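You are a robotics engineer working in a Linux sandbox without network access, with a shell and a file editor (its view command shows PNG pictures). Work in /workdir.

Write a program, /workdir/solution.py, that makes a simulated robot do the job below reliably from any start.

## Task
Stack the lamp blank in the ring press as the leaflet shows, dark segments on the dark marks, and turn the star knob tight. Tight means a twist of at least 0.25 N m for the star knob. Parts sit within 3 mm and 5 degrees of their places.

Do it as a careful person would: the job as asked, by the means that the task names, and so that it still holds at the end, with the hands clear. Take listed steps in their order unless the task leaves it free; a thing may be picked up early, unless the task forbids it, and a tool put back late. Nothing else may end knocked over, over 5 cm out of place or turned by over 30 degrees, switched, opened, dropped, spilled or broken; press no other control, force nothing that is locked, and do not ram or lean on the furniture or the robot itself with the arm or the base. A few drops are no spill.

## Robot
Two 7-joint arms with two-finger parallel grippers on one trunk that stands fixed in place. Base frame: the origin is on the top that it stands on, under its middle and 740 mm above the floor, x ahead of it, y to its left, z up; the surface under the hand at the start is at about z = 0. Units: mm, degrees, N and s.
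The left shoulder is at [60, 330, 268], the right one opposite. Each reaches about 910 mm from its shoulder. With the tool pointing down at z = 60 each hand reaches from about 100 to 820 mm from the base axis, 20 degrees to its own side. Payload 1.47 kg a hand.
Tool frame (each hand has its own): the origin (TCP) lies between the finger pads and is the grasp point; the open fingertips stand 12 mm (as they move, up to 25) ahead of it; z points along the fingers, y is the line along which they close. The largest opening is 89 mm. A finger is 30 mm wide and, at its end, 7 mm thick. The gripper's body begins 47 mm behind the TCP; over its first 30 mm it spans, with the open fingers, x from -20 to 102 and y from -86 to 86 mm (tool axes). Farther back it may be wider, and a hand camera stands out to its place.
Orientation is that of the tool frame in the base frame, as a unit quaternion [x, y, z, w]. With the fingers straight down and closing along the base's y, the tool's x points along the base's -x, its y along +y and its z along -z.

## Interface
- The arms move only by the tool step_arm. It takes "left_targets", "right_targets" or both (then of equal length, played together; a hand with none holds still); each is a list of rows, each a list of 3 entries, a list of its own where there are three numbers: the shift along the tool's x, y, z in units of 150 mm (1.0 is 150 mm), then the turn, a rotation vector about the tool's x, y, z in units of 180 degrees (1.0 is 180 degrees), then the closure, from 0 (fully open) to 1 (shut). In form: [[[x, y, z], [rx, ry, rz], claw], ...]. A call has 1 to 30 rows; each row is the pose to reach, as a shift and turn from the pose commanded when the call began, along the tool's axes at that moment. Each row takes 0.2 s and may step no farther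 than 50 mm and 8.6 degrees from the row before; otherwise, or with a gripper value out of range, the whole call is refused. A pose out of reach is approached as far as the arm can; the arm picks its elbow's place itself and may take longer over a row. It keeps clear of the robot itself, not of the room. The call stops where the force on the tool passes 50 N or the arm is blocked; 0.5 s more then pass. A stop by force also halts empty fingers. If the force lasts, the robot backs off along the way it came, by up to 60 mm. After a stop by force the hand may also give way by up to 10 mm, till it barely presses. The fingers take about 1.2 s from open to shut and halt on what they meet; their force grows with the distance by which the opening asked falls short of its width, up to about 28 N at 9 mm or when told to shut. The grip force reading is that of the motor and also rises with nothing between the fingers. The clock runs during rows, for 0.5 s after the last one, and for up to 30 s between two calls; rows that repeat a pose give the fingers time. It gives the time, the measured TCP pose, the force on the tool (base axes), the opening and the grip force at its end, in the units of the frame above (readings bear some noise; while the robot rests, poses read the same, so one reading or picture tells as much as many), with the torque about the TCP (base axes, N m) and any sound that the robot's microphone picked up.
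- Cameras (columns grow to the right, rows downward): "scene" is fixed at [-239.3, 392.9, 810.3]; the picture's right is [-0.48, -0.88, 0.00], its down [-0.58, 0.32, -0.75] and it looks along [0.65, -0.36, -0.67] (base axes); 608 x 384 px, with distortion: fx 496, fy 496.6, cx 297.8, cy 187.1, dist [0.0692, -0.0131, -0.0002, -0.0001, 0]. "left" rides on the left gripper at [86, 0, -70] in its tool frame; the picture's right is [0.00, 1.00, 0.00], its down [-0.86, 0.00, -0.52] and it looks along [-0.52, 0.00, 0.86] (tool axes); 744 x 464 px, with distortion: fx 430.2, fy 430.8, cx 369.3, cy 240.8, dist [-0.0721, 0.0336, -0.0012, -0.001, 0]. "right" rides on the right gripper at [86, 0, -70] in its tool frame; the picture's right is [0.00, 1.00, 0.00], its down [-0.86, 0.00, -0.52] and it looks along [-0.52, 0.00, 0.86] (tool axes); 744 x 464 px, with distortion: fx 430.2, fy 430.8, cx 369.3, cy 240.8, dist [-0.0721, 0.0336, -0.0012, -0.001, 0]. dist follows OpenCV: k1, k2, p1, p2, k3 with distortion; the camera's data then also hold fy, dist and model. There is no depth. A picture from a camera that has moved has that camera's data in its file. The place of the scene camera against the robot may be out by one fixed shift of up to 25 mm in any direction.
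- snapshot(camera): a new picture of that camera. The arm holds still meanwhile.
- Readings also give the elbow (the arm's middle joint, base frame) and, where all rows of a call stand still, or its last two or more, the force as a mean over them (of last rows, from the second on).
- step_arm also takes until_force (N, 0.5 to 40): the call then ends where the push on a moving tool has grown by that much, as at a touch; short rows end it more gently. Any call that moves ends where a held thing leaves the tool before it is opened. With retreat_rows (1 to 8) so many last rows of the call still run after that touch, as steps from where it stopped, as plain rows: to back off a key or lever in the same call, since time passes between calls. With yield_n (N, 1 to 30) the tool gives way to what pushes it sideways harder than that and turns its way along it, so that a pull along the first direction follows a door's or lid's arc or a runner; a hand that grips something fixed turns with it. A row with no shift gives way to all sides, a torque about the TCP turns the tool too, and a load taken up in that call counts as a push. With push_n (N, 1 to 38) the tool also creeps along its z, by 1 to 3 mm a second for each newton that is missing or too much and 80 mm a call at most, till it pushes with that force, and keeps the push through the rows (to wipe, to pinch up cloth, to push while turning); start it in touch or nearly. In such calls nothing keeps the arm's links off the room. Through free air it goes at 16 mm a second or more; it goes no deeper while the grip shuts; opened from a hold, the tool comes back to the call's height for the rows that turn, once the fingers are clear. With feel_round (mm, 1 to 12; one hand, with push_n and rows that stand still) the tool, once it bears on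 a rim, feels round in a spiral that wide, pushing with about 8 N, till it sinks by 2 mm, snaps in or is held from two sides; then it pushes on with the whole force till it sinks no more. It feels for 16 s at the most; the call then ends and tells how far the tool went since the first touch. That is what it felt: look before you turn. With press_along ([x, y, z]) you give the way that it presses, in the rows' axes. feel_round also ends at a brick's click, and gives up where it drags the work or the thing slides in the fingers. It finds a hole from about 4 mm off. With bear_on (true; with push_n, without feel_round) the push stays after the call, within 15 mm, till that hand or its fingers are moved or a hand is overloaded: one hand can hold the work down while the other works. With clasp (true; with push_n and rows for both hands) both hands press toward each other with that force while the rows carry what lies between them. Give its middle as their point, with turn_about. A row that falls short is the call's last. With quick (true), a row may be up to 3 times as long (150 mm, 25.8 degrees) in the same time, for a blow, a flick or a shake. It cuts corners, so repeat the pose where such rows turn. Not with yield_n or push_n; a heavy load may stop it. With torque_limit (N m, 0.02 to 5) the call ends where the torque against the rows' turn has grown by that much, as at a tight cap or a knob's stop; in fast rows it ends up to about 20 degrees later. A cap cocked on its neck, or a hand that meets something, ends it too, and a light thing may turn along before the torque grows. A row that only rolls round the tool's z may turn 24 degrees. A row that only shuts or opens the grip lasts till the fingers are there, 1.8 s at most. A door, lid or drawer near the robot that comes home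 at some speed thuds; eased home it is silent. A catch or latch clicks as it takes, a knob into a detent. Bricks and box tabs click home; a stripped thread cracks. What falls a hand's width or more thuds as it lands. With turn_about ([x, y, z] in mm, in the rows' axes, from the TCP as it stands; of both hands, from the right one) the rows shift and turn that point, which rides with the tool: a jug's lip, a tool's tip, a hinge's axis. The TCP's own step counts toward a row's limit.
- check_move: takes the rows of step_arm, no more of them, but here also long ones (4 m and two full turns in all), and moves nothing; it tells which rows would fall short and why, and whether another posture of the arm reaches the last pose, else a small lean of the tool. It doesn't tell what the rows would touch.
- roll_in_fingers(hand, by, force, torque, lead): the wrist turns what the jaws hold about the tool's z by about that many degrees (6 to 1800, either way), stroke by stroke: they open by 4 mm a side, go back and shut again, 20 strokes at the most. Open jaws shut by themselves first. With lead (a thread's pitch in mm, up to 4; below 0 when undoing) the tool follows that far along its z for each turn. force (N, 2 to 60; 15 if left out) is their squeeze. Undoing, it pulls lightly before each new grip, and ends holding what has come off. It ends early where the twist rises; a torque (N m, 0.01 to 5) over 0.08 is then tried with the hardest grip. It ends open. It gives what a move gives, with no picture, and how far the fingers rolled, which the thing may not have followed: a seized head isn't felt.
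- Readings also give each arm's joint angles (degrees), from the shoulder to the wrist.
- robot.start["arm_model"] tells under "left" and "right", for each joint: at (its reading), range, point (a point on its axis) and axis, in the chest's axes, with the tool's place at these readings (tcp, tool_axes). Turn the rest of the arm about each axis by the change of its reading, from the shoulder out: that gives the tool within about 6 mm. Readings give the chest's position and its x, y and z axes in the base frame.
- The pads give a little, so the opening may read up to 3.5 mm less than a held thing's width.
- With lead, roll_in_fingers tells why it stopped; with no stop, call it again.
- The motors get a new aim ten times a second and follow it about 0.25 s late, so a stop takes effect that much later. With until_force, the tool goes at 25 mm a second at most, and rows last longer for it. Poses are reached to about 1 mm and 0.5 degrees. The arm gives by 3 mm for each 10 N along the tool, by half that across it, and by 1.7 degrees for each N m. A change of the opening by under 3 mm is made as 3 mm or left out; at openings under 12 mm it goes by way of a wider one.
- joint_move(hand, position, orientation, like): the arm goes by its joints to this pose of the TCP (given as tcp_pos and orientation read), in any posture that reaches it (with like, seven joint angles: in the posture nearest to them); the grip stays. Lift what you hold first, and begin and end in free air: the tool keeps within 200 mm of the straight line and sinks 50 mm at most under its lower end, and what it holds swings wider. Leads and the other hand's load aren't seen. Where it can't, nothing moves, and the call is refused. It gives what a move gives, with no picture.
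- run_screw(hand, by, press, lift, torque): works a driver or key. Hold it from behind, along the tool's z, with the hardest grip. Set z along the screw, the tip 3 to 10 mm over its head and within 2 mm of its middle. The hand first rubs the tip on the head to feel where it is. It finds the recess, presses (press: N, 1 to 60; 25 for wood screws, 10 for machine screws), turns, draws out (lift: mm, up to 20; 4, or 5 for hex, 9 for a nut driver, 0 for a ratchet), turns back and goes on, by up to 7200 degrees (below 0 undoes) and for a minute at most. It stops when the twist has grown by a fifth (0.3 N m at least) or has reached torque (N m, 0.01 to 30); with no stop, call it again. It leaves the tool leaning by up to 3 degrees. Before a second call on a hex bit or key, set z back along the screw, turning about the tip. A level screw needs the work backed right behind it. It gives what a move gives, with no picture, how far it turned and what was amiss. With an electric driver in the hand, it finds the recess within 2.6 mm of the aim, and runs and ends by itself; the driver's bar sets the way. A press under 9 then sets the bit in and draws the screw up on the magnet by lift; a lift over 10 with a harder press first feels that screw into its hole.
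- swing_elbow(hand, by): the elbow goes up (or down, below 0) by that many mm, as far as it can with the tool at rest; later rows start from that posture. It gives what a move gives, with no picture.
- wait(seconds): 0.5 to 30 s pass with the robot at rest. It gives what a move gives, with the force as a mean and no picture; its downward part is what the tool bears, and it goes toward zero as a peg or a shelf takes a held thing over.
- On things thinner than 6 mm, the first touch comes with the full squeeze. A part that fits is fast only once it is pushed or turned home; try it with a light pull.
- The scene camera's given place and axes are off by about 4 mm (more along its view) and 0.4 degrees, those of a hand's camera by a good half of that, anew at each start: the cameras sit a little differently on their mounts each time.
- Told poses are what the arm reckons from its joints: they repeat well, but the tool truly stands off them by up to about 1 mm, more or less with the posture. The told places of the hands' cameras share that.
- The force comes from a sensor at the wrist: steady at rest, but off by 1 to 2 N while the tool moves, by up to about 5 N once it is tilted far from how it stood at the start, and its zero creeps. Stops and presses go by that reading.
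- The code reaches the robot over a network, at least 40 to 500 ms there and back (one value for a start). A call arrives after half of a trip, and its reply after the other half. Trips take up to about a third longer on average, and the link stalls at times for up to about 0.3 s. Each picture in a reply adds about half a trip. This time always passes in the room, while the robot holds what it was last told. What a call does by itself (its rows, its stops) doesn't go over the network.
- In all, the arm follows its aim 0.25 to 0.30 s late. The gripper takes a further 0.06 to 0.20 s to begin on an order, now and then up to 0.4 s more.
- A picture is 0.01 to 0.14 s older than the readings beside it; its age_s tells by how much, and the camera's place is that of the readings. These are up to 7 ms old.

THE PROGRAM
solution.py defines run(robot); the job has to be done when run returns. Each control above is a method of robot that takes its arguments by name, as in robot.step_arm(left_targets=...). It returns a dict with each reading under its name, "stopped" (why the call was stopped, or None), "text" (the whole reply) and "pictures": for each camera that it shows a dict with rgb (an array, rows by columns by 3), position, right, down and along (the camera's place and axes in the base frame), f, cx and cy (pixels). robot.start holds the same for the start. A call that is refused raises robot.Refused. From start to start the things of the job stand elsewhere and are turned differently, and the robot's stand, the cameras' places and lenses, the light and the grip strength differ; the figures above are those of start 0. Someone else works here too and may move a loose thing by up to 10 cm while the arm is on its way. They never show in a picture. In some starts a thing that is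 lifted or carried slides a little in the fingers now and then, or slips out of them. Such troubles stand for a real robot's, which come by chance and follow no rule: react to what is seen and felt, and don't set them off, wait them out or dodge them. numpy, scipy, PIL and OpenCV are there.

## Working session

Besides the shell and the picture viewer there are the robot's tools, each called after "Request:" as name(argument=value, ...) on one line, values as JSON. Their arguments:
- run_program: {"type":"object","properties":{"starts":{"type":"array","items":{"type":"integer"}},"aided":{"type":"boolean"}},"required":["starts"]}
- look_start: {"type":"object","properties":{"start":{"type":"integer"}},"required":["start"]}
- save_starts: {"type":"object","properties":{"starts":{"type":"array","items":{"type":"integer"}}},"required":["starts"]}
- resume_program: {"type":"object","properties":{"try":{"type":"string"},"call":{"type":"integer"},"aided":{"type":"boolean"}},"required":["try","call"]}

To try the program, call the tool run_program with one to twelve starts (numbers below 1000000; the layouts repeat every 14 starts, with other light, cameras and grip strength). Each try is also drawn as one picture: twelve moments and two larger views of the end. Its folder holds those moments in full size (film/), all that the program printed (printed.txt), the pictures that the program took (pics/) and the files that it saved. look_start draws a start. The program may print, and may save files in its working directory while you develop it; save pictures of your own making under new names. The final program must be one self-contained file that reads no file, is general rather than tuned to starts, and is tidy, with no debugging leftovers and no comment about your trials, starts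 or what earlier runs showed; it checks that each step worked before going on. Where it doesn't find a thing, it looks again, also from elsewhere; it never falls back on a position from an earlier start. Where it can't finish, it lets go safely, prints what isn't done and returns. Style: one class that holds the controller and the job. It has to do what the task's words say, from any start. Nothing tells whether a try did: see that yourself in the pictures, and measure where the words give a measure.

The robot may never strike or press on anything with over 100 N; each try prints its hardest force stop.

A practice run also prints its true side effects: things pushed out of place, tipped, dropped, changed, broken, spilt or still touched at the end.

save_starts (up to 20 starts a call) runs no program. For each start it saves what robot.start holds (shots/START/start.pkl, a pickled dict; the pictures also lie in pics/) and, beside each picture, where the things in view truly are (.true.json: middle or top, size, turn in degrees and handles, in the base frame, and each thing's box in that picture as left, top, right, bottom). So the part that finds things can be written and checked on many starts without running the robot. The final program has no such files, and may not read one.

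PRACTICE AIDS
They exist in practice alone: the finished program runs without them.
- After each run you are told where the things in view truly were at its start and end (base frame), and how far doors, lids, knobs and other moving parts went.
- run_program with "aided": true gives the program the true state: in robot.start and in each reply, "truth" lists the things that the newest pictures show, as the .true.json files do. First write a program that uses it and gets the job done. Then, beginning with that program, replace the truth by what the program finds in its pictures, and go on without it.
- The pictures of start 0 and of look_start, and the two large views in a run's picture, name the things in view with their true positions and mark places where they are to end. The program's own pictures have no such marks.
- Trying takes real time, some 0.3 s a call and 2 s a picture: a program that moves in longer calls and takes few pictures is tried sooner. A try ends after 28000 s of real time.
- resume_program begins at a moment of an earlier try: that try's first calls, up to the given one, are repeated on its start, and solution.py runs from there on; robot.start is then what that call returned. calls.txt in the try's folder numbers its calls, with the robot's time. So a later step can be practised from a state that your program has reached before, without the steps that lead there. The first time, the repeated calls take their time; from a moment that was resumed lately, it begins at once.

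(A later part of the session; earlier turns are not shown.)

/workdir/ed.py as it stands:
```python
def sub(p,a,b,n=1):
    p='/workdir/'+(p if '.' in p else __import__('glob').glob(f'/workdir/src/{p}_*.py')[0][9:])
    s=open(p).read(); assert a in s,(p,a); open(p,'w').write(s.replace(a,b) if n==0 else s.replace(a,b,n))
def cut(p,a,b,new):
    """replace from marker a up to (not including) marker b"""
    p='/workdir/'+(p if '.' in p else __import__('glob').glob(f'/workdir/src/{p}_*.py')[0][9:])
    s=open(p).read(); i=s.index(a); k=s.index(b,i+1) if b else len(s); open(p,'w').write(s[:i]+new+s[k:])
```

```bash
cd /workdir; ls; cat conf.json; cat /tmp/e5.py
```

```text
__pycache__
all9.sh
build.py
cam.py
carve.py
collect.py
conf.json
dev.py
devlib.py
ds.py
ed.py
ev.py
kin.py
lamp.py
lamp_safe032.py
lay.py
lg.sh
lk.py
maps.py
meas.py
ov.py
p1.py
p2.py
p3.py
pics
runs
s1.py
s2.py
s2a.py
s3.py
s4.py
s5.py
s6.py
s7.py
s8.py
s9.py
shots
solution.py
src
st
start0
stub.py
t1.py
t10.py
t11.py
t12.py
t13.py
t14.py
t15.py
t16.py
t17.py
t18.py
t19.py
t2.py
t20.py
t21.py
t22.py
t23.py
t24.py
t25.py
t26.py
t27.py
t28.py
t29.py
t3.py
t30.py
t31.py
t32.py
t33.py
t34.py
t35.py
t36.py
t37.py
t38.py
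t39.py
t4.py
t40.py
t41.py
t42.py
t43.py
t44.py
t45.py
t46.py
t47.py
t5.py
t6.py
t7.py
t8.py
t9.py
truth.py
v.py
{}
from ed import *
sub('f','''        self.astray = 0
''','''        self.astray, self.let_go_at = 0, np.eye(4)
''')
sub('f','''        tools = [frame @ grip.tool for frame in like_poses(part)]
        tools = [tool for tool in tools if''','''        tools = [frame @ grip.tool for frame in like_poses(part)]
        tools = [tool for tool in tools if''')
sub('f','''            options = self.approaches(hand, ways, grip.width + play, bodies, tolls=[60 * abs(way[1][2, 1]) for way in ways])
''','''            tolls = [60 * abs(tool[2, 1]) + 120 * (tilt_of(inverse(part.frame @ grip.tool) @ tool) > 1) * ('segment' in part.kind)
                     for _, tool in ways]
            options = self.approaches(hand, ways, grip.width + play, bodies, tolls=tolls)
''')
```

```bash
cd /workdir; wc -l src/*; cat src/f_job.py
```

```text
   328 src/a_geo.py
   119 src/b_vis.py
   168 src/c_fit.py
   466 src/d_find.py
   305 src/e_plan.py
   403 src/f_job.py
   560 src/g_work.py
  2349 total


# ---------------------------------------------------------------- the job

STROKE = 210.0
TRAVEL_COST = 0.4
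CARD_JAWS = 50.0


def without(things, *gone):
    return [thing for thing in things if not any(thing is other for other in gone)]


class LampBlankJob:
    """Looks round, plans each move against what it has seen, and builds the stack part by part."""

    def __init__(self, robot):
        self.robot, self.state = robot, robot.start
        self.random = np.random.default_rng(1)
        self.closure = {hand: 0.0 for hand in HANDS}
        self.mounts = {hand: np.zeros(6) for hand in HANDS}
        self.grey = {hand: np.float32(1) for hand in HANDS}
        self.press = self.sides = self.card = self.card_home = self.held = None
        self.loose, self.stack, self.sightings, self.mishaps = [], [], [], []
        self.places, self.unseen, self.tight = np.zeros((0, 3)), np.zeros(0), False
        self.astray = 0

    # ------------------------------------------------------------ readings

    def tool(self, hand):
        return pose(self.state[hand + '_tcp_pos'], Rotation.from_quat(self.state[hand + '_orientation']).as_matrix())

    def joints(self, hand):
        return np.array(self.state[hand + '_joint angles'], float)

    def opening(self, hand):
        return float(self.state[hand + '_opening'])

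    def force(self, hand):
        return np.array(self.state[hand + '_wrist_force'], float)

    def wound(self, hand):
        """The last joint's angle, counted as a roll of the tool."""
        return self.joints(hand)[6] * JOINT_SIGN[hand][6]

    # ------------------------------------------------------------ moving

    def rows_to(self, hand, goals, step):
        """Rows that lead in straight lines through some tool poses."""
        rows, last = [], np.zeros(6)
        for goal in goals:
            move = inverse(self.tool(hand)) @ goal
            end = np.r_[move[:3, 3], Rotation.from_matrix(move[:3, :3]).as_rotvec(degrees=True)]
            count = int(max(norm((end - last)[:3]) / step, norm((end - last)[3:]) / 8)) + 1
            rows += [[list(row[:3] / 150), list(row[3:] / 180), self.closure[hand]]
                     for row in np.linspace(last, end, count + 1)[1:]]
            last = end
        return rows

    def slide(self, hand, *goals, step=25.0, **stops):
        """Moves the tool straight through some poses; tells whether it got there without a stop."""
        self.state = self.robot.step_arm(**{hand + '_targets': self.rows_to(hand, goals, step)[:30]}, **stops)
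        return not self.state['stopped'] and norm(self.tool(hand)[:3, 3] - goals[-1][:3, 3]) < 4

    def roll(self, hand, by, step=21.0, **stops):
        """Turns the tool about its own z, which is clockwise where it points down."""
        angles = np.linspace(0, by, int(abs(by) / step) + 2)[1:]
        rows = [[[0, 0, 0], [0, 0, angle / 180], self.closure[hand]] for angle in angles]
        self.state = self.robot.step_arm(**{hand + '_targets': rows}, **stops)

    def set_jaws(self, hand, opening):
        self.closure[hand] = float(np.clip(1 - opening / FULL_OPENING, 0, 1))
        self.state = self.robot.step_arm(**{hand + '_targets': [[[0, 0, 0], [0, 0, 0], self.closure[hand]]]})

    def leans(self, hand):
        """Whether the last move has left an arm bearing on something."""
        def told():
            return any(line.startswith(f'the {hand} ') and 'leant' in line for line in self.state['text'].splitlines())

        if told():
            self.state = self.robot.wait(seconds=0.5)
        return told()

    def swing(self, hand, joints, splits=3):
        """One move by the joints, made in halves if it is refused, and taken back if it ends against something.
        Tells whether the arm came to stand as planned."""
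        start, goal = self.joints(hand), tool_pose(hand, joints)
        try:
            self.state = self.robot.joint_move(hand=hand, position=list(goal[:3, 3]), like=list(joints),
                                               orientation=list(Rotation.from_matrix(goal[:3, :3]).as_quat()))
        except self.robot.Refused:
            return splits > 0 and self.swing(hand, (start + joints) / 2, splits - 1) and self.swing(hand, joints, splits - 1)
        stopped, astray = self.state['stopped'], norm(arm_balls(hand, self.joints(hand)) - arm_balls(hand, joints)).max()
        if splits > 0 and self.leans(hand):
            self.swing(hand, start, 0)
            return False
        return not stopped and astray < 45 and norm(self.tool(hand)[:3, 3] - goal[:3, 3]) < 5

    def follow(self, hand, path):
        """Follows a path in pieces so short that the arm's own way between their ends is the planned one."""
        for start, end in zip(path, path[1:]):
            tcp = link_frames(hand, np.linspace(start, end, 20))[0][:, 6]
            pieces = max(np.abs((end - start) / (40, 30, 40, 40, 60, 50, 150)).max(), norm(np.diff(tcp, axis=0)).sum() / 260)
            if not all(self.swing(hand, joints) for joints in np.linspace(start, end, int(pieces) + 2)[1:]):
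                return False
        return True

    def travel(self, hand, options):
        """Takes the arm round all obstacles to the best of some postures. Gives its index, or None."""
        penalty = np.zeros(len(options.cost))
        for least in (-13, -16, -19, -22):
            cost = options.cost + penalty + TRAVEL_COST * joint_distance(options.joints, self.joints(hand))
            best = np.argsort(cost)[:8]
            best = best[cost[best] < cost[best[0]] + 25]
            self.make_way(hand, options.joints[best[:1]])
            gauge = self.gauge(hand)
            best = best[gauge(options.joints[best]).min(1) > least]
            path = find_path(gauge, self.joints(hand), options.joints[best], self.random) if len(best) else None
            loaded = self.held and self.held.hand == hand
            if path is not None and self.follow(hand, low_path(hand, gauge, path, footing(self.held)) if loaded else path):
                return int(np.argmin(joint_distance(options.joints, path[-1])))
            if loaded and not self.holds():
                break
            self.mishaps.append((hand, options.joints[np.argmin(cost)]))
            penalty += 80 * nearness(options.joints, options.joints[np.argmin(cost)])
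        return None

    def make_way(self, hand, goals):
        """Folds the other arm away if it stands near the way to some postures."""
        other = HANDS[hand == 'left']
        centres, radii = all_balls(hand, np.linspace(self.joints(hand), goals, 6), self.carried(hand))

        def room_left(joints):
            """The room beside the other arm's outer links along the way, and beside its shoulder at the end."""
            its_centres, its_radii = all_balls(other, joints, self.carried(other))
            room = (norm(centres[..., None, :] - its_centres) - radii[:, None]).min((1, 2)) - its_radii
            return np.r_[room[:, 11:].min(), room[-1, 4:11].min()]

        def crowding(joints):
            return (np.maximum(((160, 80), (36, 36)) - room_left(joints), 0) * ((2, 4), (20, 30))).sum()

        if (room_left(self.joints(other)) < (70, 40)).any():
            rests = self.rests(other)
            cost = rests.cost + np.array([crowding(joints) for joints in rests.joints])
            if cost.min() < crowding(self.joints(other)) - 20:
                cost += TRAVEL_COST * joint_distance(rests.joints, self.joints(other))
                gauge = self.gauge(other)
                for _ in range(5):
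                    rest = rests.joints[np.argmin(cost)]
                    path = find_path(gauge, self.joints(other), rest[None], self.random, 250)
                    if path is not None and self.follow(other, path):
                        break
                    cost += 800 * nearness(rests.joints, rest) ** 0.2

    def rests(self, hand):
        """Free postures with the hand pointing down, well above the table and if possible over it."""
        joints = self.random.uniform((-160, -50, -50, 70, 0, -25, 0), (160, 40, 50, 155, 0, 25, 0), (1500, 7))
        joints[:, 5] += 180 - joints[:, 3] - joints[:, 1]
        joints = joints * JOINT_SIGN[hand] + np.eye(7)[6] * self.joints(hand).clip(-120, 120)
        slack, tcp = self.gauge(hand)(joints).min(1), link_frames(hand, joints)[0][:, 6]
        cost = 3 * np.maximum(20 - slack, 0) + 1e3 * (slack < -3) + np.maximum(230 - tcp[:, 2], 0) + strain(joints)
        cost += 0.3 * np.maximum(-inside_table(self.press, self.sides, tcp), 0)
        best = np.argsort(cost)[:300]
        return Record(joints=joints[best], cost=cost[best])

    # ------------------------------------------------------------ what there is to keep clear of

    def card_bodies(self):
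        return [] if self.card is None else card_solids(self.card)

    def stack_bodies(self):
        return [body for part in self.stack for body in part_solids(part.kind, part.frame)]

    def blocks(self):
        """The prisms of the press and of all parts known to lie flat."""
        parts = self.stack + [part for part in self.loose if on_table(part.frame)]
        return placed(PRESS_PRISMS, self.press) + [block for part in parts for block in placed(prisms(part.kind), part.frame)]

    def room_bodies(self, hand):
        """Walls and the fixed parts of the robot, each with the distance to keep from it."""
        other = HANDS[hand == 'left']
        fixed = TRUNK + PEDESTALS[other] + PEDESTALS[hand][2:] + [post(*SHOULDER[other][:2], 66, 340, 210)]
        return [(wall, 24) for wall in side_solids(self.press, self.sides)] + [(body, 18) for body in fixed] + [(CEILING, 0)]

    def table_bodies(self):
        """The table, with room for any part that lies on it, and what stands higher on it."""
        x, y = self.press[:2, 3]
        tall = [post(x, y, ROD_RADIUS, ROD_TOP)] + [post(x, y, 84, 45)] * bool(self.stack)
        tall += [body for part in self.stack[8:] for body in part_solids(part.kind, part.frame)]
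        return [(TABLE, 42)] + [(body, 15) for body in tall] + [(body, 18) for body in self.card_bodies()]

    def carried(self, hand, held=None):
        held = held or self.held
        if held and held.hand == hand:
            return np.vstack([hand_balls(held.width), load_balls(part_solids(held.kind, held.frame))])
        return hand_balls(self.opening(hand))

    def gauge(self, hand, planned=None):
        """The gauge for an arm as things stand or, for a planned load, with the other arm out of the way.
        A load also has to stay low, over the table and fairly upright."""
        other, held = HANDS[hand == 'left'], planned or self.held
        gauge = make_gauge(hand, self.room_bodies(hand) + self.table_bodies(), self.carried(hand, held),
                           None if planned else all_balls(other, self.joints(other), self.carried(other)))

        def loaded(joints):
            origins, axes = link_frames(hand, np.atleast_2d(joints))
            return np.c_[gauge(joints), 340 - origins[:, 6, 2], inside_table(self.press, self.sides, origins[:, 6]),
                         300 * (axes[:, 6, 2] @ footing(held)[:3, 2] - 0.6)]
        return loaded if held and held.hand == hand else gauge

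    # ------------------------------------------------------------ planning

    def approaches(self, hand, ways, opening, bodies, load=(), tolls=None):
        """The postures from which the hand can follow one of some ways, each a list of tool poses, with their costs.
        The ways may have tolls, which add to these."""
        carried = np.vstack([hand_balls(opening), load_balls(load)])
        room = make_gauge(hand, self.room_bodies(hand), carried)
        above, low = (make_gauge(hand, self.table_bodies(), balls) for balls in (carried, carried[:0]))
        points, found = hand_points(opening), []
        for index, tools in enumerate(ways):
            last = postures(hand, tools[-1])
            gap = hand_gap(tools, points, bodies) if len(last) else 0
            joints = postures(hand, tools[0])[::2] if gap > 2.5 else []
            if len(joints) == 0:
                continue
            chain, slack = joints, np.minimum(room(joints).min(1), above(joints).min(1) + 30)
            usable, cost = above(joints).min(1) > -11, strain(joints) + 4 * max(9 - gap, 0)
            cost += 0 if tolls is None else tolls[index]
            for tool in tools[1:]:
                following = np.vstack([postures(hand, tool), np.full(7, 1e3)])
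                jumps = joint_distance(chain[:, None], following)
                chain, usable = following[jumps.argmin(1)], usable & (jumps.min(1) < 40)
                slack = np.minimum(slack, np.minimum(room(chain).min(1), low(chain).min(1) + 6))
                cost += strain(chain) / (len(tools) - 1) + 2 * np.maximum(jumps.min(1) - 18, 0)
            cost += np.maximum(30 - slack, 0) ** 2 / 12
            cost += sum(60 * nearness(joints, shunned) for whose, shunned in self.mishaps if whose == hand)
            found += [(cost[k], index, joints[k]) for k in np.argsort(cost) if usable[k] and slack[k] > -8][:40]
        found = sorted(found, key=lambda item: item[0])[:360]
        if not found:
            return None
        cost, index, joints = map(np.array, zip(*found))
        return Record(cost=cost, index=index, joints=joints)

    def neighbours(self, but=None):
        """The solids that a hand near the table has to miss."""
        parts = [body for part in without(self.loose, but) for body in part_solids(part.kind, part.frame)]
        grown = [solid(body.frame, body.half, skin=5) for body in self.card_bodies()]
        return parts + grown + press_solids(self.press) + FIXTURES + HULLS

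    def seats(self, kind):
        """The free places of a kind of part in the press."""
        if 'segment' not in kind:
            top = self.stack[-1].frame[2, 3] + KINDS[self.stack[-1].kind].height
            return [raised(self.press, top)]
        seats = [self.press @ flat_pose(0, 0, 90 * k + 45 * (kind == 'pale segment')) @ pose((SLOT_RADIUS, 0, PLATE_TOP))
                 for k in range(4)]
        return [seat for seat in seats if all(apart(seat, part.frame) > 20 for part in self.stack)]

    @staticmethod
    def ways_in(kind, seat):
        """Lists of poses through which a part can go to its seat; it is aimed from the second.
        Segments come in from outside over the fence, so that they wedge their neighbours apart; where room is short
        out there, they lean in a little."""
        if 'segment' in kind:
            return [[seat @ pose((x, 0, z), turn(1, -tip)) for x, z in ((start, 80), (out, 46), (out, 8), (0, 8), (0, 0))]
                    for start, out, tip in ((28, 6, 0), (8, 6, 0), (3, 3, 3.5))]
        return [[raised(seat, ROD_TOP + above - seat[2, 3]) for above in (45, 20)] + [seat]]

    def plan_put(self, load, spot=None):
        """Options for taking a load to a spot on the table or, with none given, to a seat in the press."""
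        places = [place @ flat_pose(0, 0, yaw) @ load.rest for place in (self.seats(load.kind) if spot is None else [spot])
                  for yaw in (range(0, 360, 20) if load.kind == 'star knob' else symmetries(load.kind))]
        if spot is None:
            ways = [way for place in places for way in self.ways_in(load.kind, place)]
            bodies = [body for body in self.neighbours() if body.frame[2, 3] + body.half[2] > FENCE_TOP + 1]
        else:
            ways, bodies = [[raised(place, HOVER), place] for place in places], self.neighbours() + self.stack_bodies()
        options = self.approaches(load.hand, [[frame @ inverse(load.frame) for frame in way] for way in ways], load.width + 2,
                                  bodies, part_solids(load.kind, load.frame),
                                  [12 * tilt_of(way[-1]) * (spot is None) for way in ways])
        return options and Record(**vars(options), ways=ways)

    def plan_grip(self, hand, part, grip):
        """Options for taking a part with a grip, from straight above if there is room, else along the fingers."""
        corners = np.vstack([box_corners(*box) for box in finger_boxes(grip.width) + finger_boxes(grip.width + 18) + BODY_BOXES])
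        tools = [frame @ grip.tool for frame in like_poses(part)]
        tools = [tool for tool in tools if carry(tool, corners)[:, 2].min() > 0.4 and len(postures(hand, tool))]
        if not tools:
            return None
        bodies, points = self.neighbours(part) + self.stack_bodies(), part_points(part.kind)
        real = without(bodies, *HULLS)
        least = min(hand_gap([part.frame], points, real) - 0.5, 5)
        for play, slant in ((18, 0), (9, 0), (18, 1), (9, 1)):
            ways = [[shifted(tool, way_off(tool, slant)), tool] for tool in tools
                    if hand_gap([part.frame, shifted(part.frame, way_off(tool, slant))], points, real) > least]
            options = self.approaches(hand, ways, grip.width + play, bodies, tolls=[60 * abs(way[1][2, 1]) for way in ways])
            if options:
                options.cost += 40 * (play < 18) + 20 * slant + grip.doubt
                return Record(**vars(options), ways=ways, hand=hand, part=part, grip=grip, play=play, spot=None)
        return None

    def best_plan(self, pairs, limit=np.inf):
        """The cheapest of some pairs of a pick and a put that have a free way between them and cost less than limit.
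        The pick's costs then include what follows."""
        choices = [Record(pick=pick, put=put, first=TRAVEL_COST * joint_distance(pick.joints, self.joints(pick.hand))[:, None],
                          cost=pick.cost[:, None] + put.cost + TRAVEL_COST * joint_distance(pick.joints[:, None], put.joints))
                   for pick, put in pairs if pick and put]
        for _ in range(6 * bool(choices)):
            choice = min(choices, key=lambda choice: (choice.first + choice.cost).min())
            pick, put, totals = choice.pick, choice.put, choice.first + choice.cost
            i, j = np.unravel_index(totals.argmin(), totals.shape)
            if totals[i, j] > limit:
                break
            load = load_of(pick.hand, pick.part.kind, pick.grip)
            path = find_path(self.gauge(pick.hand, load), pick.joints[i], put.joints[j:j + 1], self.random, 150)
            like_pick = nearness(pick.joints, pick.joints[i])
            if path is not None:
                return Record(**{**vars(pick), 'cost': choice.cost.min(1) + 200 * (like_pick < 0.2)}, total=totals[i, j])
            choice.cost += 400 * np.outer(like_pick, nearness(put.joints, put.joints[j])) ** 0.25
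        return None

    def plan_transfer(self, parts):
        """How to bring one of some like parts into the press: straight or, where that is awkward or it doesn't lie
        flat on the table, by way of a spot where it is gripped anew."""
        kind = parts[0].kind
        puts = [(hand, grip, self.plan_put(load_of(hand, kind, grip))) for hand in HANDS for grip in fitting_grips(kind)]
        puts = [entry for entry in puts if entry[2]]
        if not puts:
            return None
        best = self.best_plan((self.plan_grip(hand, part, grip), put) for part in parts if on_table(part.frame)
                              for hand, grip, put in puts)
        least = min(put.cost.min() + grip.doubt for _, grip, put in puts)
        for part in parts:
            if best is None or best.total > least + 190:
                best = self.plan_fetch(part, puts, least, np.inf if best is None else best.total - 30) or best
        return best

    def plan_fetch(self, part, puts, least, limit):
        """A plan that takes a part to a spot from which it goes into the press at not much over the least cost."""
        picks = (self.plan_grip(hand, part, grip) for grip in fetching_grips(part.kind) for hand in HANDS)
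        picks = sorted(islice(filter(None, picks), 12), key=lambda pick: pick.cost.min())[:5]
        if not picks or picks[0].cost.min() + least > limit:
            return None
        others, self.loose, plan = self.loose, without(self.loose, part), None
        for k, spot in enumerate(self.spots(part, {hand for hand, _, _ in puts}, picks[0].hand)):
            there = Record(kind=part.kind, frame=spot)
            onward = self.best_plan(((self.plan_grip(hand, there, grip), put) for hand, grip, put in puts), least + 130 + 2 * k)
            plan = onward and self.best_plan((pick, self.plan_put(load_of(pick.hand, part.kind, pick.grip), spot)) for pick in picks)
            if plan:
                plan.spot, plan.total = spot, plan.total + onward.cost.min()
                break
        self.loose = others
        return plan if plan and plan.total < limit else None

    def spots(self, part, takers, bringer):
        """Free places on the table, those first that both arms concerned reach with ease."""
        points = level_grid(flat_pose(300, 0), 600, 30, 10).reshape(-1, 3)
        size = norm(prisms(part.kind)[0][0]).max()
        bodies = self.neighbours(part)
        room = np.min([gap_to(body, points) for body in bodies] + [inside_table(self.press, self.sides, points) - 40], 0) - size

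        def unease(hand):
            return np.maximum(np.abs(norm(points[:, :2] - SHOULDER[hand][:2]) - 470) - 90, 0)

        cost = np.min([unease(hand) for hand in takers], 0) + unease(bringer) + 2 * np.maximum(90 - room, 0)
        cost += 0.1 * norm(points - self.press[:3, 3]) + 1e4 * (room < 15)
        cost += np.maximum(190 - room, 0) * (tilt_of(part.frame) > 60)
        cost += 30 * (norm(points[:, None] - self.places[self.unseen > 0.5]) < size + 30).sum(1)
        chosen = []
        for point in points[np.argsort(cost)[:int((cost < 1e4).sum())]]:
            if len(chosen) < 20 and all(norm(point - other) > 70 for other in chosen):
                chosen.append(point)
        return [flat_pose(*point[:2], yaw) for point in chosen
                for yaw in (range(0, 360, 45) if 'segment' in part.kind else (0,))]

    def plan_card(self, spots):
        """How to take the leaflet to one of some spots, which are given with their costs."""
        card, self.card, pairs = self.card, None, []
        bodies = self.neighbours() + self.stack_bodies()
        for hand, grip in product(HANDS, card_grips()):
            ways = [card_way(card @ grip.tool)]
            own = hand_gap(ways[0][:2], hand_points(CARD_JAWS), card_solids(card))
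            pick = self.approaches(hand, ways, CARD_JAWS, bodies) if own > 4 else None
            if pick:
                ways = [card_way(spot @ TENT @ grip.tool)[::-1] for spot, _ in spots]
                put = self.approaches(hand, ways, CARD_JAWS, bodies, card_solids(inverse(grip.tool)), [cost for _, cost in spots])
                pairs.append((Record(**vars(pick), hand=hand, part=Record(kind='leaflet'), grip=grip, put=put, ways=ways), put))
        plan, self.card = self.best_plan(pairs), card
        return plan

    def card_spots(self):
        """Places for the pitched leaflet with their costs: off the press, the parts and what hasn't been seen."""
        bodies = [body for part in self.loose for body in part_solids(part.kind, part.frame)] + FIXTURES
        rims = np.vstack([solid_corners(body) for body in bodies + [post(*self.press[:2, 3], 170, 10)]])
        taken = at_height(np.unique(rims[:, :2].round(), axis=0), 10)
        points, spots = level_grid(self.press, 630, 30, 0).reshape(-1, 3), []
        for yaw in range(0, 360, 15):
            corners = points[:, None] + solid_corners(TENT_ROOM) @ turn(2, yaw).T
            inside = points[inside_table(self.press, self.sides, corners).min(1) > 25]
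            room, cover = (gap_to(TENT_ROOM, (others - inside[:, None]) @ turn(2, yaw)) for others in (taken, self.places))
            costs = 3 * np.maximum(90 - room.min(1), 0) + 4 * (cover < 40) @ self.unseen.clip(0, 1)
            spots += [(flat_pose(*point[:2], yaw), cost) for point, cost, gap in zip(inside, costs, room.min(1)) if gap > 15]
        return sorted(spots, key=lambda spot: spot[1])[:300]
```

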